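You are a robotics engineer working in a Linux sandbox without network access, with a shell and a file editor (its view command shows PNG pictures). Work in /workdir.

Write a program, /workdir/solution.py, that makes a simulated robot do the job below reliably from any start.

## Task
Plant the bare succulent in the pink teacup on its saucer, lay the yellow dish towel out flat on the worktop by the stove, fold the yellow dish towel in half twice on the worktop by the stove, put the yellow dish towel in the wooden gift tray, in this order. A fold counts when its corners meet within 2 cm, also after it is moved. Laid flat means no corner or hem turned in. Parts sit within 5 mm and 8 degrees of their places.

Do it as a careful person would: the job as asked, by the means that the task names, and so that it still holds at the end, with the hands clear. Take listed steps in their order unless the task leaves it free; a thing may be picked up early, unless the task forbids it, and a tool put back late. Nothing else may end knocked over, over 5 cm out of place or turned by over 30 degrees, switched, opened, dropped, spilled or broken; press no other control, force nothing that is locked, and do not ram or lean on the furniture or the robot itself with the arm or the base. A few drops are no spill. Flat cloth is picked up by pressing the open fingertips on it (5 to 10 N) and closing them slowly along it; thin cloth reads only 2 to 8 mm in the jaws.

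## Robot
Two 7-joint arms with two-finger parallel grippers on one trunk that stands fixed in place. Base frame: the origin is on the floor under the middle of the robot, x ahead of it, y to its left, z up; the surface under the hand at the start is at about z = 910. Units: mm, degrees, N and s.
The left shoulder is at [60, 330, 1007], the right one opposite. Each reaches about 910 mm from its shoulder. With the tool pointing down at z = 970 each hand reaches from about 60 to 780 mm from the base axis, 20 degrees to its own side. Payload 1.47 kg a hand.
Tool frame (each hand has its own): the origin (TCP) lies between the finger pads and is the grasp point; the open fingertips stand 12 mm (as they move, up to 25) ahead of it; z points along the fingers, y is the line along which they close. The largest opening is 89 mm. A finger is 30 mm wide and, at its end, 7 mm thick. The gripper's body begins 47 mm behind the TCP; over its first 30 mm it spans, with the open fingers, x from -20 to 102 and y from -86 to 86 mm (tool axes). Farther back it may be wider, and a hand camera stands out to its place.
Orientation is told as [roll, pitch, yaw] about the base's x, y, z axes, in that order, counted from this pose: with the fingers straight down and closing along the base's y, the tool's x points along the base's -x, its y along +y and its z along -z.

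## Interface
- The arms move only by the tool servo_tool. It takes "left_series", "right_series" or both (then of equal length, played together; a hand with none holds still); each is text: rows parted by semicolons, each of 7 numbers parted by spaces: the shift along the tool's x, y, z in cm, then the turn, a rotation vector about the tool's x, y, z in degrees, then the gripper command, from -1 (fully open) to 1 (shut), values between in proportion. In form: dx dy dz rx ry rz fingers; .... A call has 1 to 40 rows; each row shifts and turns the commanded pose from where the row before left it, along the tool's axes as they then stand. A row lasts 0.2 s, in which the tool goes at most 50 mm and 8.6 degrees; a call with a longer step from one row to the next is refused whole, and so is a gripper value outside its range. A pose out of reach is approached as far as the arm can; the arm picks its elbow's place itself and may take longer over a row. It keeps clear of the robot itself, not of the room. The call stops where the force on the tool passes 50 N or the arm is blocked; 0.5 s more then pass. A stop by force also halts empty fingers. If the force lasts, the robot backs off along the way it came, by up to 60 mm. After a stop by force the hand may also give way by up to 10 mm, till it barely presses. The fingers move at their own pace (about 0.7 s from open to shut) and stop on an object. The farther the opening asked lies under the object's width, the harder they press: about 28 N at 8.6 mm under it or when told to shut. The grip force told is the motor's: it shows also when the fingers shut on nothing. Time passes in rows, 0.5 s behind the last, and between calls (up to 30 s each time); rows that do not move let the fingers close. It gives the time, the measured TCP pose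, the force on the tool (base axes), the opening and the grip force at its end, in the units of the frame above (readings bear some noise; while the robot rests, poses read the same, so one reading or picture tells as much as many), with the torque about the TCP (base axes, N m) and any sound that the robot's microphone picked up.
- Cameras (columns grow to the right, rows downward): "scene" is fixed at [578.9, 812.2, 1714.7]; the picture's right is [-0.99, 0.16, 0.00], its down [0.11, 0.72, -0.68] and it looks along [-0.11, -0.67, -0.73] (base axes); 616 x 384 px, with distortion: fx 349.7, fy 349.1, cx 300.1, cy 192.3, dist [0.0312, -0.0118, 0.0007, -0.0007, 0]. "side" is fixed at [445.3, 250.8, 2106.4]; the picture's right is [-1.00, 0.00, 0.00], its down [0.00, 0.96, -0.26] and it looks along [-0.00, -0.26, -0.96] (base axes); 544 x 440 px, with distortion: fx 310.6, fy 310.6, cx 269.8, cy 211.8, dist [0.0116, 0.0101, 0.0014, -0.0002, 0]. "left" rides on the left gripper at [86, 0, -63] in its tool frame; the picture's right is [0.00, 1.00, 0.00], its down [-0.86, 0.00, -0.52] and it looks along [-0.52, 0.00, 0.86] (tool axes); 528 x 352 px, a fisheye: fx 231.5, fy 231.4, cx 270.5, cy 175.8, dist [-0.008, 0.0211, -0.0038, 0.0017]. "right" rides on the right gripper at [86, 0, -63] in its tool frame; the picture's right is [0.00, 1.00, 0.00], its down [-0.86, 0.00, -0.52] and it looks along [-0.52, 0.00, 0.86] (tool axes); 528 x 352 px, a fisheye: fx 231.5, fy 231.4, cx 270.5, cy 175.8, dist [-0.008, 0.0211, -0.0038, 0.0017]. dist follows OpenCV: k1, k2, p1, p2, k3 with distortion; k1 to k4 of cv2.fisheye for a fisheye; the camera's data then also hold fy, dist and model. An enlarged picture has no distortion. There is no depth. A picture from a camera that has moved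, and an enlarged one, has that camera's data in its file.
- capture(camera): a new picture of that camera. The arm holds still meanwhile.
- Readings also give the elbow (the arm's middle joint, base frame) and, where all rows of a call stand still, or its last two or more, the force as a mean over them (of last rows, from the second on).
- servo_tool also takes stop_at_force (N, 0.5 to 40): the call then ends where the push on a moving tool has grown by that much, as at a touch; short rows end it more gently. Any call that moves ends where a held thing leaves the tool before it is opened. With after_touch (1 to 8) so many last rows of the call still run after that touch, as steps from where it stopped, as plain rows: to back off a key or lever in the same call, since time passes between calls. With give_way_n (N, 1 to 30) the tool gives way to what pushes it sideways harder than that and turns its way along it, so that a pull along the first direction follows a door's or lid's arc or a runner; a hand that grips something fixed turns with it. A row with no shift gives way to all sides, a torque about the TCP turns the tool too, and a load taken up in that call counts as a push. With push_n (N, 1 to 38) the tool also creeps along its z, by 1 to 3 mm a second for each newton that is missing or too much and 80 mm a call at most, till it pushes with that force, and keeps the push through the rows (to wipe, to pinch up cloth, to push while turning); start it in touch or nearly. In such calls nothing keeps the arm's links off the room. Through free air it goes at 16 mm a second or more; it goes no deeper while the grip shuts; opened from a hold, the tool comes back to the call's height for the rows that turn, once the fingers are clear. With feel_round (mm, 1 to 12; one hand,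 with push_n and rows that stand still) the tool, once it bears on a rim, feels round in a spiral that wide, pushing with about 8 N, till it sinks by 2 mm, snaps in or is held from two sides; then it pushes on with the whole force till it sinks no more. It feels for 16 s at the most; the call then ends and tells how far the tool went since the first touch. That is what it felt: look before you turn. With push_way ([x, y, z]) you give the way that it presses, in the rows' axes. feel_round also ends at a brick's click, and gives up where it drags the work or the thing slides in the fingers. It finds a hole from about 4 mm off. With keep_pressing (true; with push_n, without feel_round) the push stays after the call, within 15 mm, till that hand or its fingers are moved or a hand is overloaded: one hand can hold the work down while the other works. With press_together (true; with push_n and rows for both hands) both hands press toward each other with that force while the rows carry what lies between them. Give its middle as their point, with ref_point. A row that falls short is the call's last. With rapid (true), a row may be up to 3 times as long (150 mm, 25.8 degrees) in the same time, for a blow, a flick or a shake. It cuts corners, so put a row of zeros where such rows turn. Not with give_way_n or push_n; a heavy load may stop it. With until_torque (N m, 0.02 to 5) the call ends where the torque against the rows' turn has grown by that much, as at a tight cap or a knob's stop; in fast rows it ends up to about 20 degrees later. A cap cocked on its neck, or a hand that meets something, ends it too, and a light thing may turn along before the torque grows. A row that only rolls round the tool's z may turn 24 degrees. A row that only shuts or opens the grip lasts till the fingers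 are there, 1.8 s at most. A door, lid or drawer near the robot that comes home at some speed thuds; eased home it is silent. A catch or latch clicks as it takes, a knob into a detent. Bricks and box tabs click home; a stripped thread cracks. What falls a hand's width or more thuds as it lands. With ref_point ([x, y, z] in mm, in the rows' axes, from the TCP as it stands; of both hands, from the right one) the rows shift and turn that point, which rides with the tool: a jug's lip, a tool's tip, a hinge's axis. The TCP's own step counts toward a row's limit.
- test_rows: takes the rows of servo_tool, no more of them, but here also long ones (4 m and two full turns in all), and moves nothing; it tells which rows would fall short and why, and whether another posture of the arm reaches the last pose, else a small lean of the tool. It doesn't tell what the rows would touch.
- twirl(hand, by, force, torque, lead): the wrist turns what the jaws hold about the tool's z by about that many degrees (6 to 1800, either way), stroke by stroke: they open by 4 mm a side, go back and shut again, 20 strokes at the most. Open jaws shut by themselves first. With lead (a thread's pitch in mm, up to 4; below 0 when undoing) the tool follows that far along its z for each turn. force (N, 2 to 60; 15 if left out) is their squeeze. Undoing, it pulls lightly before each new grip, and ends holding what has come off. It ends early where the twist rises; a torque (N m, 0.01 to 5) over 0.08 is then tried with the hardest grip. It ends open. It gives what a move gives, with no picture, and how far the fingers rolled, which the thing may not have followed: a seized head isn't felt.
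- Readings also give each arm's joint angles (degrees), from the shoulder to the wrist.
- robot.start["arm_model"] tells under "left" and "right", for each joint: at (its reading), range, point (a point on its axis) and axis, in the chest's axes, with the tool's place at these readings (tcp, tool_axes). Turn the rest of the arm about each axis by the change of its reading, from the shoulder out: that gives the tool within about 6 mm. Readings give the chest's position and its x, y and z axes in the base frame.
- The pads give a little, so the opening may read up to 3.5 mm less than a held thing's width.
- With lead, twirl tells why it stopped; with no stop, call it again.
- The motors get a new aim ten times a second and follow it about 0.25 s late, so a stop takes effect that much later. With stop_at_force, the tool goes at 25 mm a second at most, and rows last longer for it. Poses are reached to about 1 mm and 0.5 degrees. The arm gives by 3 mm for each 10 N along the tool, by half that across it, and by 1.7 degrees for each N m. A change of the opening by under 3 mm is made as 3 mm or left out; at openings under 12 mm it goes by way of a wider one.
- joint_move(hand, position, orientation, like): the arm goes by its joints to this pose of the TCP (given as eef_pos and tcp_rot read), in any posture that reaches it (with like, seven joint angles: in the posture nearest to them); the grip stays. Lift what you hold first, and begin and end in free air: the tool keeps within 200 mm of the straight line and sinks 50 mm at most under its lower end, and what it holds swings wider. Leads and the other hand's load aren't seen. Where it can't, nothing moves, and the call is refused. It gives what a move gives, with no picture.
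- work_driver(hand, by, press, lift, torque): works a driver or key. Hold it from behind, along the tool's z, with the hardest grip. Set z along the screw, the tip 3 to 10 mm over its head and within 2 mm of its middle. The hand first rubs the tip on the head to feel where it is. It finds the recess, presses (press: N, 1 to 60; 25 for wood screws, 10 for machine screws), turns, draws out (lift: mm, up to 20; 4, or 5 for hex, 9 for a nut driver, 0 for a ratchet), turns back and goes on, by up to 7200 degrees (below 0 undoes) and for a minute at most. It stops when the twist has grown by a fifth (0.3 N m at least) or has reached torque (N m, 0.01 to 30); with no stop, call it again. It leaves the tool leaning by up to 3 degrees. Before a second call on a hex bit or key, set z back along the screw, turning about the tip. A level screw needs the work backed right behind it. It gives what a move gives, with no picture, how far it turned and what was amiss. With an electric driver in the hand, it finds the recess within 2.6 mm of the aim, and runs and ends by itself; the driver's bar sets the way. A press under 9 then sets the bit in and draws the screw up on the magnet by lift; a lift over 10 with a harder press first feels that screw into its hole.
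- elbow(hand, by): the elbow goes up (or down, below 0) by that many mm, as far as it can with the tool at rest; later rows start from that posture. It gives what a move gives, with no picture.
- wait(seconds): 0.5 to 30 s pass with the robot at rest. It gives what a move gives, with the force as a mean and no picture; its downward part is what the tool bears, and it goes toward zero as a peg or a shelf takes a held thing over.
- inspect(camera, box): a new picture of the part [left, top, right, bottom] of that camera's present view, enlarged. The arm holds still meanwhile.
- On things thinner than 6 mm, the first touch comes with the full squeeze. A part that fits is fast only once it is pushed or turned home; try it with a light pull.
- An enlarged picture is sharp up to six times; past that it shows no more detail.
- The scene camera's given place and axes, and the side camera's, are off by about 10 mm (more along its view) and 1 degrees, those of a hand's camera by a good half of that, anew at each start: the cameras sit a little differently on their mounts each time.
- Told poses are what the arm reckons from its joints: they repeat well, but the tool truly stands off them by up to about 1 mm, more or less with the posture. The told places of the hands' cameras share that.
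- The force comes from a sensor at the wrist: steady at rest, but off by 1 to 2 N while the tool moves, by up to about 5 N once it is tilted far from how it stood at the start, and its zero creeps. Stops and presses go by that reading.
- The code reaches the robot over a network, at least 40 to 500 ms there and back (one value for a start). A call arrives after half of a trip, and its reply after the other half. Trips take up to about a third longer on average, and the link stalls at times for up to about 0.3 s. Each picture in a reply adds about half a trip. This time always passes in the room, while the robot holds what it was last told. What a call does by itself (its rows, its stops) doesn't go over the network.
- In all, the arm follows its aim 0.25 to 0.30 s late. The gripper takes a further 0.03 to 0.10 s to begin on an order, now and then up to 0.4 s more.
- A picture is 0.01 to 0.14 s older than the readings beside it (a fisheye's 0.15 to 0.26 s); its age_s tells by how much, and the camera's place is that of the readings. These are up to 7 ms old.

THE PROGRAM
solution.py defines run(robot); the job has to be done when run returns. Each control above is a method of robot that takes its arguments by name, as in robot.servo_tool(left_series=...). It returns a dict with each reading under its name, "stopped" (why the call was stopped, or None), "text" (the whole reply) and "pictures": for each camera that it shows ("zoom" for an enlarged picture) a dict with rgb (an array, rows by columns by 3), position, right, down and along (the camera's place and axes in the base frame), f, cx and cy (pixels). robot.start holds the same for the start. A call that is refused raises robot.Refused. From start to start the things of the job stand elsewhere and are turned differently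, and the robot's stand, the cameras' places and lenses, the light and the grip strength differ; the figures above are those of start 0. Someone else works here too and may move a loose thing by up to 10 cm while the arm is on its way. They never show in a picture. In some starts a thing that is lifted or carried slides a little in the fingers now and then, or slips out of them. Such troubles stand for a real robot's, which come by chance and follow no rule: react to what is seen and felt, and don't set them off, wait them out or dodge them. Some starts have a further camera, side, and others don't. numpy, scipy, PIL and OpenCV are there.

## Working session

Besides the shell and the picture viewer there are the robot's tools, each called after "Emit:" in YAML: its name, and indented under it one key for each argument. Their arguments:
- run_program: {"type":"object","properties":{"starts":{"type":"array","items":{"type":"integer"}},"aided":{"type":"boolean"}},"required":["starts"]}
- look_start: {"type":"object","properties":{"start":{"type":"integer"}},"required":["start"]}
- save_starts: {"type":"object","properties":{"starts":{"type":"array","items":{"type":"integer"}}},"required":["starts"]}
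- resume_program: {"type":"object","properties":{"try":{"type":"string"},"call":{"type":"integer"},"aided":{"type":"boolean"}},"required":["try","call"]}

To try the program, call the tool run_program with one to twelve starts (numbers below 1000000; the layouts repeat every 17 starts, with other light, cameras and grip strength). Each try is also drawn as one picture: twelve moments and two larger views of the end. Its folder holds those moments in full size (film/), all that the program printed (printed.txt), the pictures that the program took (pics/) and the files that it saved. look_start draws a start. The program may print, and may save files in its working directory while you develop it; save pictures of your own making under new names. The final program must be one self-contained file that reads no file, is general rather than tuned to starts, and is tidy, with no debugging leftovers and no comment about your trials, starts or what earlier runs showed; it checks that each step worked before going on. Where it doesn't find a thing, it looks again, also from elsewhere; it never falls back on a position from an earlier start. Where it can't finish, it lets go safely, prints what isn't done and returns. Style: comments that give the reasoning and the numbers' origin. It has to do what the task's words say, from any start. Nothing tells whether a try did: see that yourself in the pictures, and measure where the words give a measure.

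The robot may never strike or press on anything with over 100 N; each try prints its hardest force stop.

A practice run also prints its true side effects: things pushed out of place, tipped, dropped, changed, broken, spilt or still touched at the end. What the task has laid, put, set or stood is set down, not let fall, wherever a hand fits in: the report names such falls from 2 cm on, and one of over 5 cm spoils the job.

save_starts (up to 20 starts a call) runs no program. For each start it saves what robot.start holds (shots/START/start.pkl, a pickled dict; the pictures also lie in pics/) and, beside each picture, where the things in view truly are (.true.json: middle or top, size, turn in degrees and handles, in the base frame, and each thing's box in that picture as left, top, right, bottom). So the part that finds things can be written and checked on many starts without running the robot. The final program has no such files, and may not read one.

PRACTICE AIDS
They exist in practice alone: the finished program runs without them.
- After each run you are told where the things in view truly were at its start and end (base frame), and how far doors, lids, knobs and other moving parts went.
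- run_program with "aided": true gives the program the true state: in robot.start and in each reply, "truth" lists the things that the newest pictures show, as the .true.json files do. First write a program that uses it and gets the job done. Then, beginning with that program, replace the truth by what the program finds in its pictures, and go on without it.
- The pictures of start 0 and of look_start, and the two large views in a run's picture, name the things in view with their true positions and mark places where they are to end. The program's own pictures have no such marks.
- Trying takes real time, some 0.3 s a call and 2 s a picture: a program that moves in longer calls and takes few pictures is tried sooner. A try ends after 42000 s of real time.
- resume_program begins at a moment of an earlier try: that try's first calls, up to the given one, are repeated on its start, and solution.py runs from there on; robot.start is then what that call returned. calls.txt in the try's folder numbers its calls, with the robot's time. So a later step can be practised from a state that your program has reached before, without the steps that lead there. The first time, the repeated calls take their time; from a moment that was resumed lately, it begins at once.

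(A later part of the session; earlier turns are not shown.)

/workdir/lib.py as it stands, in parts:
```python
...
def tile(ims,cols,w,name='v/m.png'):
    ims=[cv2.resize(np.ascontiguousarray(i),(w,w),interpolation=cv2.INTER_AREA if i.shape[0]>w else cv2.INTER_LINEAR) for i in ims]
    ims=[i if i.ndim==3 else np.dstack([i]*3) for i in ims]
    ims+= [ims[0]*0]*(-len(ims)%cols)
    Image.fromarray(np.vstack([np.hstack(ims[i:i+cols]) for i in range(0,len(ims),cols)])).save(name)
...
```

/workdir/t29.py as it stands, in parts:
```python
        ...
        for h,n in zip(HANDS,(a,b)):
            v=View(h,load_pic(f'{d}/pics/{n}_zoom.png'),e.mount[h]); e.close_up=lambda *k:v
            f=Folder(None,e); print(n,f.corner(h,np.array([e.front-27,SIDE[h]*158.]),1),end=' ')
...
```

```bash
cd /workdir && cat src/a_motion.py src/b_view.py src/c_eyes.py; cat lib.py fin.sh; ls
```

```text
"""Plants the succulent in the teacup on its saucer, then lays the dish towel flat, folds it
twice and puts it in the gift tray.

Everything is found with the hands' cameras, which are first calibrated on the worktop's grain.
The crumpled towel is passed from hand to hand till a short edge is held, and is drawn up over
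the worktop's front, which combs it flat. Each step is judged from a picture or from the jaws'
reading, and is begun anew if it has not worked.

Lengths are in mm and angles in degrees, in the base frame. The worktop's front is the edge that
faces the robot; a heading counts anticlockwise from x.
"""
from contextlib import suppress

import cv2
import numpy as np
from scipy import ndimage
from scipy.optimize import least_squares
from scipy.spatial.distance import cdist
from scipy.spatial.transform import Rotation
from scipy.stats import theilslopes

HANDS = ("left", "right")
OTHER = {"left": "right", "right": "left"}
SHOULDER = {"left": np.array([60.0, 330.0]), "right": np.array([60.0, -330.0])}
FINGERS_DOWN = np.diag([-1.0, 1.0, -1.0])  # the tool's axes at roll = pitch = yaw = 0
OPEN = 89.0                                # the largest opening, mm
UP = np.array([0.0, 0.0, 1.0])
SIDE = {"left": 1.0, "right": -1.0}        # the sign of y on each hand's own side
INWARD = {"left": 270.0, "right": 90.0}    # the yaw at which the cameras face each other
CRUISE = 1090.0                            # a TCP height that clears all but the far clutter


    """Things are not as a step needs them; the hands let go and the step begins anew."""


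class Failed(Exception):
    """A step that could not be done; the text says why."""


def persist(step, let_go, done=None, tries=6):
    """Does the step till it runs through or, if it has a test, till that passes."""
    trouble = "it did not come out right"
    for left in range(tries, -1, -1):
        try:
            if done and done():
                return
            if left:
                step()
                if not done:
                    return
        except Again as error:
            trouble = str(error)
            print("Trying again:", trouble)
            let_go()
    raise Failed(trouble)


def unit(v):
    v = np.asarray(v, float)
    return v / max(np.linalg.norm(v), 1e-9)


def heading(v):
    return float(np.degrees(np.arctan2(v[1], v[0])))


def way(degrees):
    return np.array([np.cos(np.radians(degrees)), np.sin(np.radians(degrees))])


def wrap(degrees):
    return (degrees + 180.0) % 360.0 - 180.0


def at(xy, z):
    return np.array([xy[0], xy[1], z], float)


def dist(a, b):
    return float(np.linalg.norm(np.asarray(a, float) - np.asarray(b, float)))


class Pose:
    """A tool pose with its opening.

    yaw is where the hand's camera faces with the fingers down (the jaws close across that
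    way), and is not wrapped, so that it also says which way round the wrist goes. lean is a
    level vector: the fingers swing out toward it by its length in degrees.
    """

    def __init__(self, p, yaw, lean=(0.0, 0.0), width=OPEN):
        self.p, self.yaw = np.array(p, float), float(yaw)
        self.lean, self.width = np.array(lean, float), float(width)

    def but(self, **changes):
        return Pose(**{**vars(self), **changes})

    def shifted(self, by):
        return self.but(p=self.p + by)

    def toward(self, other, share):
        return Pose(**{k: v + (getattr(other, k) - v) * share for k, v in vars(self).items()})

    @property
    def axes(self):
        swing = Rotation.from_rotvec([self.lean[1], -self.lean[0], 0.0], degrees=True)
        return (swing * Rotation.from_euler("z", self.yaw, degrees=True)).as_matrix() @ FINGERS_DOWN


def wrist_yaw(hand, xy, yaw):
    """The turn of this yaw that the wrist has: its stops lie where the camera faces away
    from the shoulder, so it covers the one full turn from that heading on."""
    out = heading(np.asarray(xy[:2]) - SHOULDER[hand])
    return out + (yaw - out) % 360.0


def stretch(hand, pose):
    """How far the wrist's bend would lie from the shoulder. By the arm's model the bend is
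    247 mm behind the TCP and 76 mm beside the tool's axis, and the straight arm spans 649 mm."""
    z = pose.axes[:, 2]
    back = pose.p - 247 * z - at(SHOULDER[hand], 1007)
    return float(np.hypot(back @ z, np.linalg.norm(np.cross(back, z)) - 76))


def in_reach(hand, pose, toward=None):
    """The pose with the least lean that brings it well within reach. The lean is along the
    tool's x unless a heading is given, so that both fingertips stay level."""
    for degrees in range(0, 81, 2):
        for side in (way(pose.yaw), -way(pose.yaw)) if toward is None else (way(toward),):
            leaned = pose.but(lean=pose.lean + degrees * side)
            if stretch(hand, leaned) < 628:
                return leaned
    return pose


def raised(hand, pose):
    """A high pose within reach: the fingers lean away from the shoulder as far as it takes."""
    return in_reach(hand, pose, heading(pose.p[:2] - SHOULDER[hand]))


def parked(hand):
    return Pose((270, SIDE[hand] * 400, 1200), INWARD[hand])


class Arms:
    """Turns poses in the base frame into rows, and keeps the newest readings."""

    def __init__(self, robot):
        self.robot, self.now = robot, robot.start
        self.aim = {}
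        for hand in HANDS:
            held = self.now[hand + "_grip_force"] > 5
            self.aim[hand] = self.measured(hand, 0.0 if held else self.opening(hand))

    def call(self, name, **arguments):
        reply = getattr(self.robot, name)(**arguments)
        if "left_eef_pos" in reply:
            self.now = reply
        return reply

    def axes(self, hand):
        turn = Rotation.from_euler("xyz", self.now[hand + "_tcp_rot"], degrees=True)
        return turn.as_matrix() @ FINGERS_DOWN

    def place(self, hand):
        return np.array(self.now[hand + "_eef_pos"], float)

    def opening(self, hand):
        return float(self.now[hand + "_gripper_width"])

    def force(self, hand):
        return np.array(self.now[hand + "_wrist_force"], float)

    def measured(self, hand, width):
        axes, p = self.axes(hand), self.place(hand)
        lean = unit(axes[:2, 2]) * np.degrees(np.arccos(np.clip(-axes[2, 2], -1, 1)))
        turn = Pose(p, 0, lean).axes.T @ axes
        yaw = -heading(turn[:2, 0])
        # The last joint reads zero with the camera facing the shoulder; it settles the turn.
        last = self.now[hand + "_joint angles"][6] * (1 if hand == "left" else -1)
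        rough = heading(p[:2] - SHOULDER[hand]) + 180 + last
        return Pose(p, rough + wrap(yaw - rough), lean, width)

    def plan(self, goals, speed, turn_rate, least_rows):
        """Poses row by row through the goals, the hands in step."""
        track = {hand: [self.aim[hand]] for hand in goals}
        for leg in zip(*goals.values()):
            rows = least_rows
            for hand, goal in zip(goals, leg):
                start = track[hand][-1]
                turn = abs(goal.yaw - start.yaw) + dist(goal.lean, start.lean)
                rows = max(rows, dist(goal.p, start.p) / (0.2 * speed), turn / (0.2 * turn_rate))
            rows = int(np.ceil(rows - 0.005))
            for hand, goal in zip(goals, leg):
                start = track[hand][-1]
                track[hand] += [start.toward(goal, (i + 1) / rows) for i in range(rows)]
        return track

    @staticmethod
    def series(poses):
        rows = []
        for a, b in zip(poses, poses[1:]):
            shift = a.axes.T @ (b.p - a.p) / 10
            turn = Rotation.from_matrix(a.axes.T @ b.axes).as_rotvec(degrees=True)
            grip = np.clip(1 - 2 * b.width / OPEN, -1, 1)
            rows.append(" ".join(f"{v:.4f}" for v in (*shift, *turn, grip)))
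        return "; ".join(rows)

    def move(self, goals, speed=230.0, turn_rate=42.0, least_rows=1, **options):
        """Moves the hands through their goals ({hand: pose or list of poses}); True if all
        arrived. The default paces are just under a row's limits of 50 mm and 8.6 degrees."""
        goals = {h: g if isinstance(g, list) else [g] for h, g in goals.items()}
        track = self.plan(goals, speed, turn_rate, least_rows)
        rows = len(next(iter(track.values()))) - 1
        for first in range(0, rows, 40):
            part = {hand: poses[first:first + 41] for hand, poses in track.items()}
            reply = self.call("servo_tool", **options,
                              **{h + "_series": self.series(p) for h, p in part.items()})
            arrived = not reply["stopped"]
            for hand, poses in part.items():
                real = self.measured(hand, poses[-1].width)
                arrived &= dist(real.p, poses[-1].p) < 8 or "push_n" in options
                # Rows count from the commanded pose, from which a loaded arm stands off.
                loaded = np.linalg.norm(self.force(hand)) > 3 and not options
                self.aim[hand] = poses[-1] if arrived and loaded else real
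            if not arrived:
                return False
        return True

    def askew(self, hand):
        """Near a joint's stop the arm swings its elbow out, and leaves it there till the forearm
        comes down on the worktop. With the elbow on top the third joint reads zero."""
        return abs(self.now[hand + "_joint angles"][2]) > 40

    def straighten(self, hand, pose):
        """Takes a pose in free air by the joints, with the elbow on top."""
        out = heading(pose.p[:2] - SHOULDER[hand])
        like = [-SIDE[hand] * out, 0, 0, 90, 0, 90, SIDE[hand] * (pose.yaw - out - 180)]
        turn = Rotation.from_matrix(pose.axes @ FINGERS_DOWN).as_euler("xyz", degrees=True)
        with suppress(self.robot.Refused):  # then the arm goes on as it stands
            self.call("joint_move", hand=hand, position=pose.p.tolist(), orientation=turn.tolist(), like=like)
        self.aim[hand] = self.measured(hand, self.aim[hand].width)

    def arch(self, hand, goal):
        """The way up, across and down to the goal, never low over the things."""
        start = self.aim[hand]
        level = max(CRUISE, min(start.p[2], goal.p[2]))
        return [raised(hand, pose.but(p=at(pose.p, max(pose.p[2], level)))) for pose in (start, goal)] + [goal]

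    def travel(self, goals):
        """Takes empty hands to their goals ({hand: pose}); True if all arrived."""
        for short in (False, True):
            if short or any(map(self.askew, goals)):
                tops = {hand: self.arch(hand, goal)[:2] for hand, goal in goals.items()}
                self.move(tops, least_rows=0)
                for hand in goals:
                    if (short or self.askew(hand)) and self.place(hand)[2] > CRUISE - 20:
                        self.straighten(hand, tops[hand][1])
            arrived = self.move({hand: self.arch(hand, goal) for hand, goal in goals.items()}, least_rows=0)
            if arrived or self.now["stopped"]:
                break
        return arrived

    def touch(self, hand, depth, force=3.0, speed=25.0):
        """Lowers the hand till it meets something; False if nothing came within the depth."""
        self.move({hand: self.aim[hand].shifted(-depth * UP)}, speed, stop_at_force=force)
        return bool(self.now["stopped"])


TABLE = 910.0  # the worktop's height, from the robot's description


class Sheet:
    """A grid on which pictures are laid out: rows along x, columns along y, or along z if it
    stands upright."""

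    def __init__(self, low, high, step, upright=False):
        self.low, self.step, self.upright = np.array(low, float), step, upright
        self.shape = tuple(np.round((np.array(high) - self.low) / step).astype(int) + 1)
        self.xy = self.point(np.moveaxis(np.indices(self.shape), 0, -1))

    @classmethod
    def around(cls, centre, half, step):
        return cls(np.asarray(centre[:2]) - half, np.asarray(centre[:2]) + half, step)

    def point(self, cell):
        return self.low + np.asarray(cell) * self.step

    def read(self, layer, xy):
        """The layer's values at these points; zero off the grid."""
        cells = np.moveaxis((np.asarray(xy) - self.low) / self.step, -1, 0)
        flat = ndimage.map_coordinates(layer.astype(np.float32), cells.reshape(2, -1), order=1)
        return flat.reshape(cells.shape[1:])


class View:
    """A hand camera's picture with its pose. mount holds the camera's shift (mm) and turn
    (degrees) on the hand, in its own axes, against the place that the robot tells. Only the
    part down to lowest (rad under the axis) is used: the fingertips begin at 0.15."""

    def __init__(self, hand, picture, mount, lowest=0.13):
        self.hand, self.picture, self.rgb = hand, picture, np.asarray(picture["rgb"])
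        self.lowest = lowest
        told = np.array([picture[k] for k in ("right", "down", "along")], float).T
        self.axes = told @ Rotation.from_rotvec(mount[3:], degrees=True).as_matrix()
        self.eye = np.array(picture["position"], float) + told @ mount[:3]
        self.focal = np.array([picture["f"], picture.get("fy", picture["f"])], float)
        self.middle = np.array([picture["cx"], picture["cy"]], float)

    def pixel(self, points):
        """Where the points lie in the picture, and whether they show there."""
        local = (np.asarray(points, float) - self.eye) @ self.axes
        across = np.maximum(np.linalg.norm(local[..., :2], axis=-1, keepdims=True), 1e-9)
        angle = np.arctan2(across, local[..., 2:])
        if self.picture.get("model") == "fisheye":
            radius = angle * np.polyval([*self.picture["dist"][::-1], 1.0], angle ** 2)
        else:
            radius = np.tan(np.minimum(angle, 1.5))
        side = local[..., :2] / across
        uv = self.middle + self.focal * radius * side
        inside = (uv >= 1).all(-1) & (uv <= np.array(self.rgb.shape[1::-1]) - 2).all(-1)
        # The lens goes dark from 1.08 rad out.
        return uv, inside & (angle[..., 0] < 1.05) & ((angle * side)[..., 1] < self.lowest)

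    def lay_out(self, sheet, level=TABLE):
        """The picture as seen square on to the sheet, true for what lies at that level."""
        points = np.dstack([sheet.xy, np.full(sheet.shape, level)])
        uv, seen = self.pixel(points[..., [0, 2, 1]] if sheet.upright else points)
        return cv2.remap(self.rgb, uv.astype(np.float32), None, cv2.INTER_LINEAR), seen


def grain_matches(views, sheet):
    """Pairs of places at which two views put the same patch of the worktop's grain."""
    half, search = 16, 11  # cells of 2 mm: 64 mm patches, and twice the mounts' stated error
    grains = []
    for view in views:
        rgb, seen = view.lay_out(sheet)
        grey = np.log(rgb.mean(2, dtype=np.float32) + 10)
        # Only the dark top itself lies at a known height: not its glare, nor what stands on it.
        level = cv2.GaussianBlur(grey, (0, 0), 3)
        seen &= (level < np.median(level[seen]) + 0.5) & (vividness(rgb) < 0.3)
        clear = ndimage.minimum_filter(seen, 2 * half + 5, mode="constant")
        grains.append((cv2.GaussianBlur(grey, (0, 0), 0.8) - level, clear))
    found, edge = [], half + search
    for i, j in zip(*np.triu_indices(len(views), 1)):
        (one, clear), (two, clear_too) = grains[i], grains[j]
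        spots = np.argwhere((clear & clear_too)[edge:-edge:half, edge:-edge:half]) * half + edge
        for r, c in spots:
            score = cv2.matchTemplate(two[r - edge:r + edge + 1, c - edge:c + edge + 1],
                                      one[r - half:r + half + 1, c - half:c + half + 1],
                                      cv2.TM_CCOEFF_NORMED)
            y, x = np.unravel_index(score.argmax(), score.shape)
            if score[y, x] > 0.55 and 0 < min(y, x) and max(y, x) < 2 * search:
                slope = np.array(np.gradient(score[y - 1:y + 2, x - 1:x + 2]))[:, 1, 1]
                bend = np.array([np.diff(score[y - 1:y + 2, x], 2), np.diff(score[y, x - 1:x + 2], 2)])
                shift = np.array([y, x]) - search - slope / np.minimum(bend[:, 0], -1e-6)
                found.append((i, j, *sheet.point((r, c)), *sheet.point(shift + (r, c))))
    return np.array(found).reshape(-1, 6)


def vividness(rgb):
    smooth = cv2.GaussianBlur(rgb.astype(np.float32), (0, 0), 1.5)
    return np.ptp(smooth, axis=2) / (smooth.max(2) + 40)


def calibrate(views):
    """The cameras' mounts that make these views, taken with differently turned wrists, agree
    on the worktop's grain. The stated error of some 5 mm would miss the saucer's well."""
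    sheet = Sheet((198, -700), (822, 700), 2.0)  # as far as the views overlap
    mounts = np.zeros(12)

    def remounted(values):
        return [View(v.hand, v.picture, values.reshape(2, 6)[HANDS.index(v.hand)]) for v in views]

    for _ in range(2):
        current = remounted(mounts)
        matches = grain_matches(current, sheet)
        which = matches[:, :2].astype(int)
        points = np.dstack([matches[:, 2:].reshape(-1, 2, 2), np.full(which.shape, TABLE)])
        eyes, axes = np.array([v.eye for v in current]), np.array([v.axes for v in current])
        rays = np.einsum("nkij,nki->nkj", axes[which], points - eyes[which])

        def misses(values):
            trial = remounted(values)
            eye = np.array([v.eye for v in trial])[which]
            ray = np.einsum("nkij,nkj->nki", np.array([v.axes for v in trial])[which], rays)
            hit = eye + ray * (TABLE - eye[..., 2:]) / ray[..., 2:]
            return np.r_[(hit[:, 0, :2] - hit[:, 1, :2]).ravel(), values / np.tile([6, 6, 6, .6, .6, .6], 2)]

        mounts = least_squares(misses, mounts, loss="cauchy", f_scale=1.0).x
    return dict(zip(HANDS, mounts.reshape(2, 6)))


CAMERA = np.array([86.0, 0.0, -63.0])    # a hand's camera in its tool frame
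SIGHT = np.array([-0.26, 0.0, 0.966])    # the middle of its free view, clear of the fingertips


def vantage(hand, target, yaw, height):
    """A pose whose camera looks at the target from this far above it: straight down if the
    arm reaches, else from as little toward the shoulder as it takes."""
    for pull in range(0, 600, 10):
        eye = target + at(pull * unit(SHOULDER[hand] - target[:2]), height)
        pose = Pose(eye, yaw)
        for _ in range(8):
            pose.lean += np.degrees(unit(target - eye) - pose.axes @ SIGHT)[:2]
        pose.p = eye - pose.axes @ CAMERA
        if stretch(hand, pose) < 620:
            break
    return pose.but(yaw=wrist_yaw(hand, pose.p, yaw))


class Eyes:
    """The hands' cameras, with their mounts and colour casts as measured on the worktop."""

    def __init__(self, arms):
        self.arms = arms
        self.mount = {hand: np.zeros(6) for hand in HANDS}
        self.cast = {hand: np.zeros(3) for hand in HANDS}
        self.front = self.wall = None  # the x of the worktop's front edge and of the wall behind it
        self.worktop = None            # a sheet between the two, as wide as the hands reach

    def snap(self, hand, **options):
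        picture = self.arms.call("capture", camera=hand)["pictures"][hand]
        return View(hand, picture, self.mount[hand], **options)

    def close_up(self, hand, target, radius):
        """An enlarged picture of what lies within this radius of the target."""
        wide = self.snap(hand)
        uv, _ = wide.pixel(target)
        half = max(30, wide.focal[0] * np.arctan2(radius, dist(target, wide.eye)))
        size = np.array(wide.rgb.shape[1::-1])
        uv = np.clip(uv, 30, size - 30)
        box = np.r_[np.maximum(uv - half, 0), np.minimum(uv + half, size)]
        reply = self.arms.call("inspect", camera=hand, box=[int(v) for v in box])
        return View(hand, reply["pictures"]["zoom"], self.mount[hand])

    def survey(self):
        """Three views from each hand, a quarter turn apart, which settle the mounts and show
        the whole worktop."""
        views = []
        for x, y, z, turn, lean in ((400, 330, 1270, 0, (0, 0)), (500, 250, 1240, 90, (12, 0)),
                                    (420, 270, 1230, 180, (0, 0))):
            self.arms.move({hand: Pose((x, SIDE[hand] * y, z), INWARD[hand] - SIDE[hand] * turn, lean)
                            for hand in HANDS})
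            self.arms.call("wait", seconds=0.5)
            views += [self.snap(hand) for hand in HANDS]
        self.mount = calibrate(views)
        views = [View(view.hand, view.picture, self.mount[view.hand]) for view in views]
        self.find_edges(views)
        sheet = Sheet((self.front + 15, -500), (self.wall - 10, 500), 4.0)
        for hand in HANDS:
            laid = [view.lay_out(sheet) for view in views if view.hand == hand]
            tone = np.log(np.vstack([rgb[seen] for rgb, seen in laid]) + 4.0)
            bare = tone[:, 1] < np.median(tone[:, 1])  # the darker half is worktop
            self.cast[hand] = np.median(tone[bare] - tone[bare, 1:2], axis=0)
        return views

    def find_edges(self, views):
        """Going away from the robot, the brightness peaks in the middle of the worktop's white trim,
        which is 13 mm wide, and steps up at the wall. Blur shifts that step by 3 mm."""
        sheet = Sheet((80, -400), (950, 400), 1.0)
        layers = [self.tones(view, sheet) for view in views]
        profile = np.nanmedian(np.hstack([np.where(seen, light, np.nan) for light, _, _, seen in layers]), axis=1)
        x = sheet.xy[:, 0, 0]
        self.front = x[np.argmin(ndimage.gaussian_filter1d(profile, 8, order=2) * (x < 400))] - 6.5
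        self.wall = x[np.argmax(ndimage.gaussian_filter1d(profile, 3, order=1) * (x > self.front + 550))] - 3
        self.worktop = Sheet((self.front + 5, -850), (self.wall, 800), 3.0)

    def tones(self, view, sheet, level=TABLE):
        """Layers of log brightness, red over green, and green over blue, with where they were
        seen. The colours count from the worktop's, which takes out light and camera."""
        rgb, seen = view.lay_out(sheet, level)
        tone = np.log(cv2.GaussianBlur(rgb.astype(np.float32), (0, 0), 0.8) + 4) - self.cast[view.hand]
        red, green, blue = np.moveaxis(tone.astype(np.float32), -1, 0)
        return green, red - green, green - blue, seen
import glob,pickle,time
import numpy as np
from PIL import Image
DEBUG=True
for _f in sorted(glob.glob('/workdir/src/[a-j]_*.py')): exec(compile(open(_f).read(),_f,'exec'))
np.set_printoptions(precision=2, suppress=True, linewidth=200)
def load_views(d):
    K,mount,cast=pickle.load(open(d+'/views.pkl','rb'))
    e=Eyes(None); e.mount,e.cast=mount,cast; e.front,e.wall=198.,822.
    out=[]
    for tag,h,pic,low,shape,step,T,*r in K:
        out.append((tag,View(h,pic,mount[h]),Sheet(low,low+(np.array(shape)-1)*step,step,*r[:1]),T,*r[1:]))
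    return e,out
def tile(ims,cols,w,name='v/m.png'):
    ims=[cv2.resize(np.ascontiguousarray(i),(w,w),interpolation=cv2.INTER_AREA if i.shape[0]>w else cv2.INTER_LINEAR) for i in ims]
    ims=[i if i.ndim==3 else np.dstack([i]*3) for i in ims]
    ims+= [ims[0]*0]*(-len(ims)%cols)
    Image.fromarray(np.vstack([np.hstack(ims[i:i+cols]) for i in range(0,len(ims),cols)])).save(name)
def draw(c,view,tag='',T=None,marks=()):
    rgb,_=view.lay_out(c.sheet, c.level); im=np.ascontiguousarray(rgb.copy()); im[~c.seen]//=3
    f=lambda p: tuple(int(round(v)) for v in ((np.array(p[:2])-c.sheet.low)/c.sheet.step)[::-1])
    k=max(1,im.shape[0]//300)
    if len(c.ring): cv2.polylines(im,[np.array([f(p) for p in c.ring])],True,(255,0,0),k)
    for t in c.tips():
        for h in t.hems: cv2.line(im,f(t.xy),f(t.xy+25*way(h)),(0,0,255),k+1)
    if T and 'yellow dish towel' in T:
        for p in T['yellow dish towel']['own_corners']: cv2.circle(im,f(p),3*k,(0,255,255),k)
    for m in marks: cv2.circle(im,f(m),3*k,(255,0,255),-1)
    cv2.putText(im,tag,(3,14*k),0,.45*k,(0,255,0),k)
    return im
import json,os
def load_pic(f):
    p=json.load(open(f[:-3]+'json')); p['rgb']=np.array(Image.open(f).convert('RGB')); return p
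class FakeArms:
    def __init__(s,pics): s.pics=pics
    def move(s,*a,**k): return True
    def call(s,name,**k):
        if name=='capture': return {'pictures':{k['camera']:s.pics[k['camera']].pop(0)}}
def load_survey(d):
    c=d+'/svy.pkl'
    pics={h:[load_pic(f) for f in sorted(glob.glob(f'{d}/pics/*_{h}.png'))[1:4]] for h in HANDS}
    if os.path.exists(c):
        e=Eyes(None); e.mount,e.cast=pickle.load(open(c,'rb'))
        V=[View(h,pics[h][i],e.mount[h]) for i in range(3) for h in HANDS]; e.find_edges(V)
    else:
        e=Eyes(FakeArms(pics)); V=e.survey(); pickle.dump((e.mount,e.cast),open(c,'wb'))
    n=int(d.split('start')[1])%17
    T={}
    for f in glob.glob(f'shots/{n}/pics/*.true.json')+glob.glob(f'shots/{n}/*.true.json'):
        j=json.load(open(f))
        for t in (j if isinstance(j,list) else j['things']): T[t['name']]=t
    return e,V,T
cat src/[a-j]_*.py > solution.py && python3 -c "import ast;ast.parse(open('solution.py').read())" && python3 /tmp/u.py && wc -l solution.py
bak
ed.py
fin.sh
flat.py
lay.py
lib.py
mc.py
mk.sh
mont.py
pics
room.py
runs
s2.py
shots
show.sh
sim2d.py
solution.py
src
start0
summ.py
t1.py
t10.py
t11.py
t12.py
t13.py
t14.py
t15.py
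t16.py
t17.py
t18.py
t19.py
t2.py
t20.py
t21.py
t22.py
t23.py
t24.py
t25.py
t26.py
t27.py
t28.py
t29.py
t3.py
t30.py
t31.py
t32.py
t33.py
t34.py
t4.py
t5.py
t6.py
t7.py
t8.py
t9.py
v
```

```bash
cd /workdir && cat mont.py; echo ----; cat summ.py; echo ----; cat mk.sh; echo ----; cat src/z_hooks.py; echo ---; sed -n '268,362p' runs/063_start72/calls.txt | cut -c1-170
```

```text
import sys
from PIL import Image,ImageDraw
out=sys.argv[1]; cols=int(sys.argv[2]); w=int(sys.argv[3]); fs=sys.argv[4:]
ims=[Image.open(f).convert('RGB') for f in fs]
ims=[im.resize((w,int(im.height*w/im.width)),Image.LANCZOS) for im in ims]
h=max(i.height for i in ims); rows=(len(ims)+cols-1)//cols
M=Image.new('RGB',(w*cols,h*rows))
for i,(im,f) in enumerate(zip(ims,fs)):
    ImageDraw.Draw(im).text((3,3),'/'.join(f.split('/')[-3:]).replace('pics/','').replace('.png',''),fill=(255,0,0))
    M.paste(im,((i%cols)*w,(i//cols)*h))
M.save(out)
----
import pickle,json,sys,glob,os
for s in map(int,sys.argv[1:]):
    d=pickle.load(open(f'shots/{s}/start.pkl','rb'))
    print('---',s,list(d['pictures']),d['left_eef_pos'],d['left_tcp_rot'],d['right_eef_pos'],d['right_tcp_rot'],d['chest position'], d['pictures']['scene']['position'], d['pictures'].get('side',{}).get('position'))
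    seen={}
    for f in glob.glob(f'shots/{s}/pics/*.true.json'):
        for t in json.load(open(f))['things']:
            k=t['name']+str(t.get('centre',t.get('top')))
            t.pop('box',None)
            seen[k]=t
    oth=[]
    for k,t in sorted(seen.items()):
        if any(w in k for w in ['pink','succ','towel','work','tray']):
            print('  ',{a:b for a,b in t.items() if a not in('foot_top_z',)})
        else: oth.append((t['name'],t.get('centre',t.get('top'))))
    print('   others',[(n[:12],[int(x) for x in c[:2]]) for n,c in oth])
----
cat src/[a-j]_*.py src/z_hooks.py "$@" > solution.py && python3 -c "import ast;ast.parse(open('solution.py').read())"
----

# ---- development hooks
import time, pickle, sys, traceback, os
from PIL import Image
np.set_printoptions(precision=1, suppress=True, linewidth=200)
class Cap(BaseException): pass
CAP=[900]; TRUTH={}; NCALL=[0]; G={}; KEEP=[]; LOGF=open('log.txt','w'); T0=time.time(); BRIEF=[]
def log(*a):
    print(f"#{NCALL[0]} t{G['a'].now['clock']:.0f}",*a,file=LOGF,flush=True)
def brief(s): BRIEF.append(s); log('>>',s)
_call=Arms.call
def _dcall(self,name,**k):
    if self.now['clock']>CAP[0]: raise Cap()
    r=_call(self,name,**k); NCALL[0]+=1
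    if name=='joint_move': log('JM',k['hand'],G.get('j',{}).get(k['hand']),'>',r[k['hand']+'_joint angles'],'off',np.array(r[k['hand']+'_eef_pos'])-k['position'])
    if 'left_joint angles' in r: G['j']={h:r[h+'_joint angles'] for h in HANDS}
    for th in r.get('truth',[]) or []: TRUTH[th['name']]=th
    st=r.get('stopped')
    if st and ('stop_at_force' not in k or 'left the tool' in st): log('STOP',sys._getframe(2).f_code.co_name,st[:150])
    snd=[l for l in r['text'].split('\n') if 'sound' in l.lower() or 'thud' in l.lower()]
    if snd: log('SOUND',snd[0][:100])
    return r
Arms.call=_dcall
_ainit=Arms.__init__
def _dinit(self,robot):
    _ainit(self,robot); G['a']=self
    for th in robot.start.get('truth',[]) or []: TRUTH[th['name']]=th
Arms.__init__=_dinit
_move=Arms.move
def _dmove(self,goals,*r,**k):
    ok=_move(self,goals,*r,**k)
    if not ok and not self.now['stopped']:
        g={h:(v[-1] if isinstance(v,list) else v) for h,v in goals.items()}
        log('SHORT',[f.name for f in traceback.extract_stack()[-6:-1]],{h:(v.p,round(v.yaw),v.lean,'at',self.place(h),round(self.aim[h].yaw),self.now[h+'_joint angles']) for h,v in g.items()}); BRIEF.append('short!')
    return ok
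Arms.move=_dmove
_einit=Eyes.__init__
def _deinit(self,arms): _einit(self,arms); G['e']=self
Eyes.__init__=_deinit
def corners():
    t=TRUTH.get('yellow dish towel'); return None if t is None else np.array(t['own_corners'])
def towel_truth():
    C=corners()
    if C is None: return ''
    t=TRUTH['yellow dish towel']
    return 'T '+' '.join(','.join(str(int(v)) for v in c-[0,0,910]) for c in C)+f" open {t['lies_open']} top {int(t['top_z']-910)} d "+' '.join(str(int(dist(C[i],C[j]))) for i,j in((0,1),(1,2),(2,3),(3,0),(0,2),(1,3)))
_cinit=Cloth.__init__
def _dcloth(self,eyes,view,sheet,level=TABLE+2):
    _cinit(self,eyes,view,sheet,level)
    f=sys._getframe(1)
    while f.f_code.co_name in('look','overview','measure','<genexpr>','<listcomp>','corners','w'): f=f.f_back
    tag=f.f_code.co_name.replace('take_','')+('U' if sheet.upright else '')
    rgb,_=view.lay_out(sheet,level); im=np.ascontiguousarray(rgb.copy()); im[~self.seen]//=3
    px=lambda p: tuple(int(round(v)) for v in ((np.array(p[:2])-sheet.low)/sheet.step)[::-1])
    for p in self.ring[::3]: cv2.circle(im,px(p),0,(255,0,0),-1)
    for t in self.tips():
        for h in t.hems: cv2.line(im,px(t.xy),px(t.xy+25*way(h)),(0,0,255),1)
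    if corners() is not None:
        for i,p in enumerate(corners()):
            if sheet.upright: p=[p[0],p[2]]
            cv2.circle(im,px(p),4,(0,255,255),1); cv2.putText(im,str(i),px(np.array(p[:2])+[0,8]),0,.5,(0,255,255))
    Image.fromarray(np.rot90(im) if sheet.upright else im).save(f'c{NCALL[0]:04d}_{tag}.jpg',quality=88)
    KEEP.append((f'{NCALL[0]}{tag}',view.hand,view.picture,sheet.low,sheet.shape,sheet.step,dict(TRUTH),sheet.upright,level))
Cloth.__init__=_dcloth
def hook(cls,name,after):
    f=getattr(cls,name)
    def w(self,*r,**k):
        v=f(self,*r,**k); s=after(self,v,*r)
        if s: log(name,s)
        return v
    setattr(cls,name,w)
NAMES={'saucer':'small pink saucer','teacup':'pink teacup','succulent':'bare succulent','gift tray':'tray'}
def true_xy(name):
    t=TRUTH.get(NAMES.get(name))
    if t is None: return None
    c=np.array((t.get('centre') or t.get('top'))[:2])
    return c-9*way(t['yaw']) if name=='teacup' else c
hook(Thing,'fit',lambda s,v,*r:G.update(score=v[0]))
hook(Planter,'stands',lambda s,v:brief('LIES') or f"{s.plant.xy} {s.plant.heading} {TRUTH.get('bare succulent')}" if not v else '')
hook(Thing,'spot',lambda s,v,*r:f"{s.name} {G['score']:.2f} {s.xy} "+(f"err {s.xy-true_xy(s.name)}" if v and true_xy(s.name) is not None else str(v)))
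hook(Planter,'choose_grip',lambda s,v,th,goal,*r:f"{th.name} {v} to {goal}")
hook(Arms,'touch',lambda s,v,h,*r:f"{s.place(h)} {v} {s.force(h)}" if sys._getframe(2).f_code.co_name in('bring','let_go') else '')
_bring=Planter.bring
def bring(self,th,*r):
    log('grip',self.arms.opening('right'),self.arms.now['right_grip_force'],self.arms.aim['right'].width); return _bring(self,th,*r)
Planter.bring=bring
hook(Planter,'cup_seated',lambda s,v:f"{v} {s.cup.xy-s.saucer.xy} {s.cup.foot}")
def _planted(s,v,*r):
    if v: brief('planted'+(' %.1f %.1f tilt %d %d'%(dist(true_xy('teacup'),true_xy('saucer')),dist(true_xy('teacup'),true_xy('succulent')),TRUTH['pink teacup']['tilt'],TRUTH['bare succulent']['tilt']) if TRUTH else ''))
    return f"{v} {s.plant.xy-s.saucer.xy}"
hook(Planter,'planted',_planted)
hook(Unfolder,'pinch',lambda s,v,h,p:f"{h} {p.xy} y{s.arms.aim[h].yaw:.0f} w{p.width:.0f}>{s.arms.opening(h)} {v}")
hook(Unfolder,'take_tip',lambda s,v,*r:f"angle {v.angle:.0f}" if v else 'none')
hook(Unfolder,'trail',lambda s,v,*r:f"{v[0]} length {v[1]:.0f} "+towel_truth())
hook(Unfolder,'tauten',lambda s,v,*r:brief(f"s{v:.0f}"))
hook(Cloth,'weave',lambda s,v,xy,r:f"{np.array(xy)} {v:.0f}")
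hook(Folder,'measure',lambda s,v,*r:f"{v.sides} hems {[int(dist(*h)) for h in v.hems]} X{int(v.crosswise)} sl{v.slant:.0f} flaw {v.flaw:.1f} area {s.cloth.area/LONG/SHORT:.2f} "+towel_truth())
hook(Folder,'is_flat',lambda s,v:brief(f"{'FLAT' if v else 'no'}:{s.patch.flaw:.0f}"+(f"/{TRUTH['yellow dish towel']['lies_open']}" if TRUTH else '')) if s.cloth.area>.6*LONG*SHORT else '')
hook(Folder,'corners',lambda s,v,*r:f"{v.ravel()} "+towel_truth())
def _hem(s,v):
    if TRUTH: s.arms.call('capture',camera='left')
    return f"depth [0 0] span {s.span:.0f} w {[s.arms.opening(h) for h in HANDS]} F {[s.arms.force(h) for h in HANDS]} "+towel_truth()
hook(Folder,'take_hem',_hem)
def gaps():
    C=corners()
    if C is None: return ''
    return '/'.join(str(int(dist(C[i],C[j]))) for i,j in((1,2),(3,0),(0,1),(2,3),(0,2),(1,3)) if dist(C[i],C[j])<120)
hook(Folder,'has_folds',lambda s,v,n,*r:brief(f"f{n}{'ok' if v else 'BAD'}({np.sort(s.patch.sides)[1]:.0f},{s.patch.sides.max():.0f},{s.patch.flaw:.0f})[{gaps()}]"))
hook(Folder,'press_corners',lambda s,v:brief('PRESS') if v else '')
hook(Folder,'put_in',lambda s,v,*r:brief('in'))
hook(Folder,'turn_folded',lambda s,v,L:gaps())
hook(Folder,'turn_open',lambda s,v,L:brief(f'TURN{L}'))
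hook(Folder,'lay_again',lambda s,v:brief('relay'+'X'*int(s.patch.crosswise)))
_ginit=Again.__init__
def _dagain(self,*r):
    _ginit(self,*r); brief('AGAIN('+sys._getframe(2).f_code.co_name+':'+str(r[0])[:45]+')')
Again.__init__=_dagain
def wrapped(main):
    def run(robot):
        try: main(robot)
        except Cap: BRIEF.append('CAP')
        except Exception: traceback.print_exc(file=sys.stdout)
        if 'e' in G: pickle.dump((KEEP,G['e'].mount,G['e'].cast),open('views.pkl','wb'))
        print(' '.join(BRIEF),f"end[{gaps()}] t{G['a'].now['clock']:.0f} rt{time.time()-T0:.0f}")
    return run
run=wrapped(run)
def resumed(robot,cal):
    a=Arms(robot); e=Eyes(a); e.mount,e.cast=cal; return a,e,Folder(a,e)
---
268 568.0 s servo_tool
269 572.6 s servo_tool
270 574.0 s servo_tool
271 575.1 s servo_tool
272 578.1 s servo_tool
273 578.4 s capture
274 578.9 s inspect
275 583.0 s servo_tool
276 585.4 s servo_tool
277 587.7 s servo_tool
278 589.9 s servo_tool
279 591.2 s servo_tool
280 593.1 s servo_tool
281 593.4 s capture
282 593.8 s inspect
283 594.3 s capture
284 594.8 s inspect
285 597.2 s servo_tool
286 599.6 s servo_tool
287 601.9 s servo_tool
288 603.2 s servo_tool
289 604.7 s servo_tool
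290 606.9 s servo_tool
291 607.2 s capture
292 607.6 s inspect
293 608.1 s capture
294 608.6 s inspect
295 612.8 s servo_tool
296 616.1 s servo_tool
297 619.2 s servo_tool
298 621.8 s servo_tool
299 622.2 s capture
300 622.6 s inspect
301 625.8 s servo_tool
302 628.0 s servo_tool
303 632.7 s servo_tool
304 634.0 s servo_tool
305 635.0 s servo_tool
306 640.1 s servo_tool
307 640.4 s capture
308 640.9 s inspect
309 644.4 s servo_tool
310 646.6 s servo_tool
311 648.7 s servo_tool
312 651.6 s servo_tool
313 652.8 s servo_tool
314 655.9 s servo_tool
315 660.0 s servo_tool
316 660.3 s capture
317 665.3 s servo_tool
318 667.4 s servo_tool
319 669.1 s servo_tool
320 673.8 s servo_tool
321 676.8 s servo_tool
322 680.7 s servo_tool
323 681.0 s capture
324 684.6 s servo_tool
325 684.9 s capture
326 685.4 s inspect
327 685.9 s capture
328 686.3 s inspect
329 688.5 s servo_tool
330 690.2 s servo_tool
331 692.5 s servo_tool
332 694.3 s servo_tool
333 695.7 s servo_tool
334 700.8 s servo_tool
335 704.9 s servo_tool
336 707.9 s servo_tool
337 710.9 s servo_tool
338 714.9 s servo_tool
339 716.0 s servo_tool
340 718.5 s servo_tool
341 718.8 s capture
342 719.3 s inspect
343 720.7 s servo_tool
344 721.0 s capture
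345 726.0 s servo_tool
346 728.1 s servo_tool
347 730.5 s servo_tool
348 734.8 s servo_tool
349 737.8 s servo_tool
350 741.5 s servo_tool
351 741.8 s capture
352 744.9 s servo_tool
353 749.1 s servo_tool
354 749.4 s capture
355 749.9 s inspect
356 751.8 s servo_tool
357 755.4 s servo_tool
```

```bash
cd /workdir && python3 - <<'E'
from lib import *
d='runs/063_start72'
ims=[]
for n in (310,319,327,329,338,340,346,355,374,376,391,405):
    im=np.array(Image.open(f'{d}/pics/{n}_zoom.png').convert('RGB')); 
    cv2.putText(im,str(n),(5,30),0,1,(0,255,0),2); ims.append(im)
tile(ims,4,400)
E
```

```text
(no output)
```

View /workdir/v/m.png

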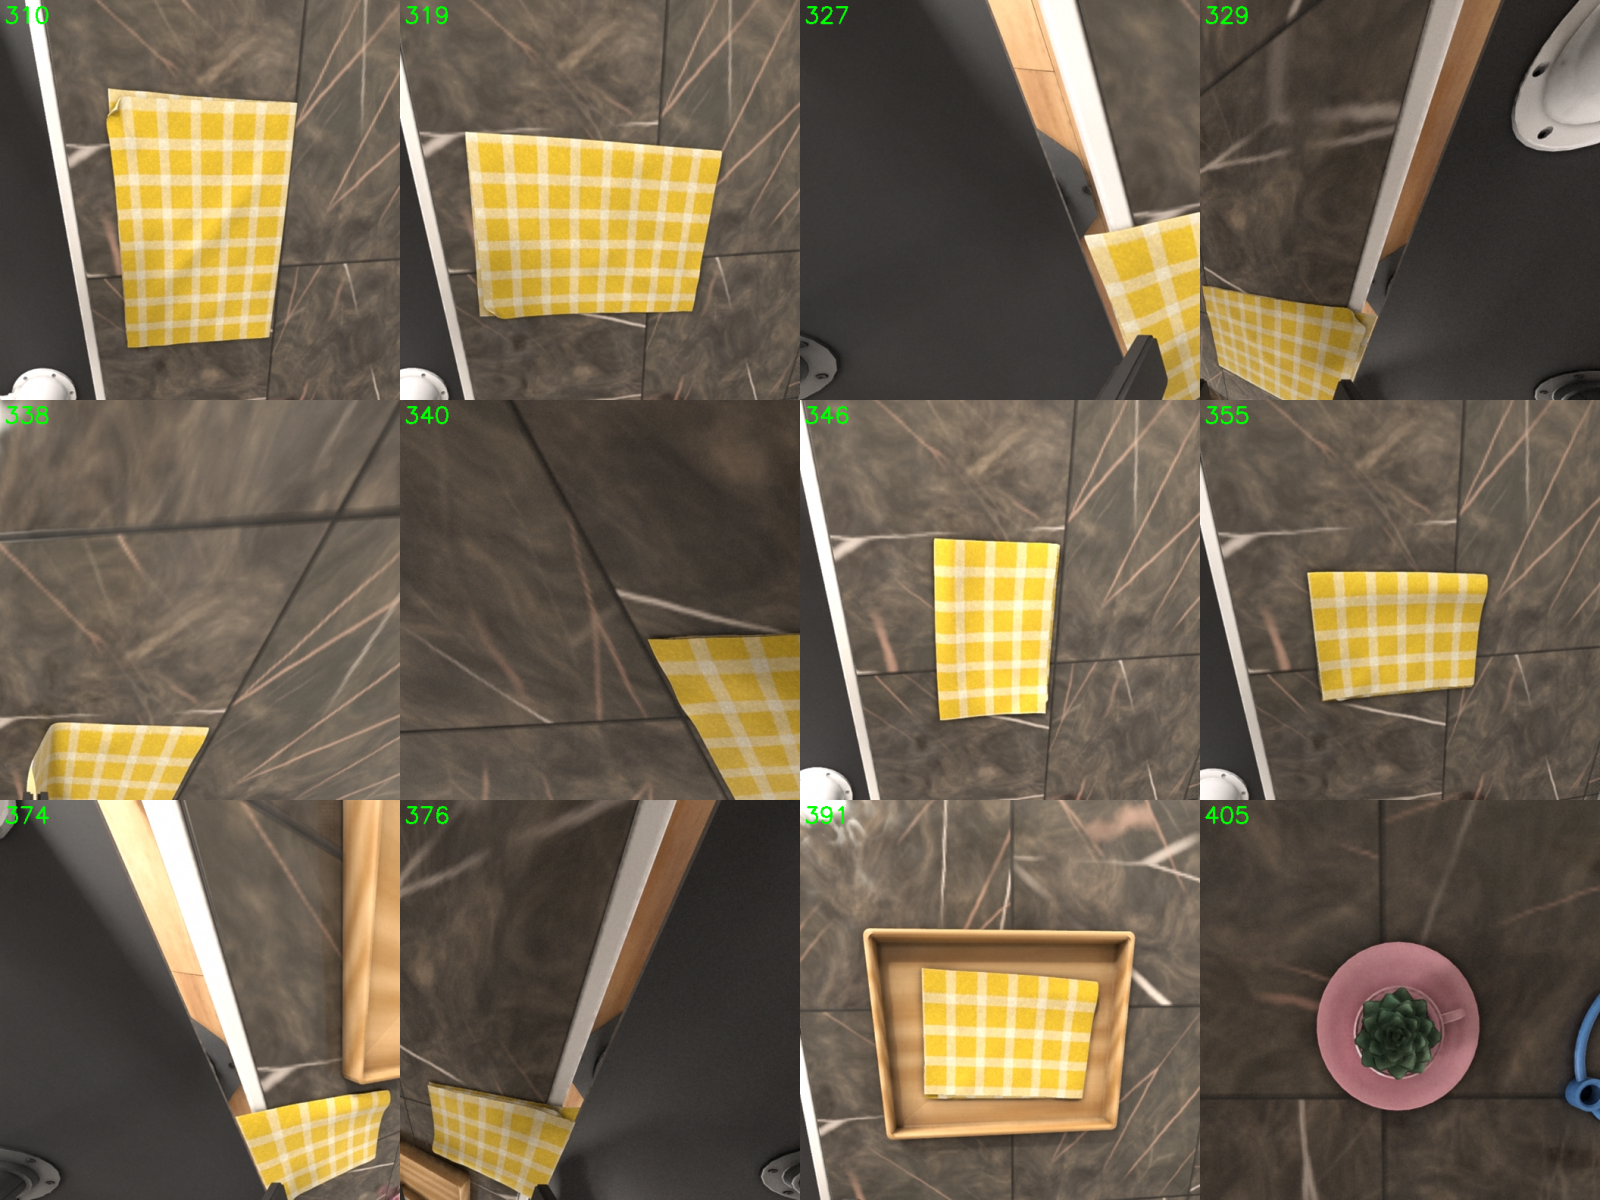

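```bash
cd /workdir && python3 - <<'E'
from lib import *
d='runs/063_start72'
def L(n): return np.array(Image.open(f'{d}/pics/{n}_zoom.png').convert('RGB'))
print(L(310).shape)
ims=[]
for n in (260,271,275,279,289,291,302,304):
    im=L(n); cv2.putText(im,str(n),(5,30),0,1,(0,255,0),2); ims.append(im)
for n,(x,y) in ((310,(.3,.26)),(319,(.22,.77)),(329,(.39,.8)),(376,(.42,.78))):
    im=L(n); h,w=im.shape[:2]; r=int(.1*w); im=cv2.resize(im[int(y*h)-r:int(y*h)+r,int(x*w)-r:int(x*w)+r],(400,400),interpolation=cv2.INTER_CUBIC); cv2.putText(im,str(n),(5,30),0,1,(0,255,0),2); ims.append(im)
tile(ims,4,400)
E
```

```text
(528, 528, 3)
```

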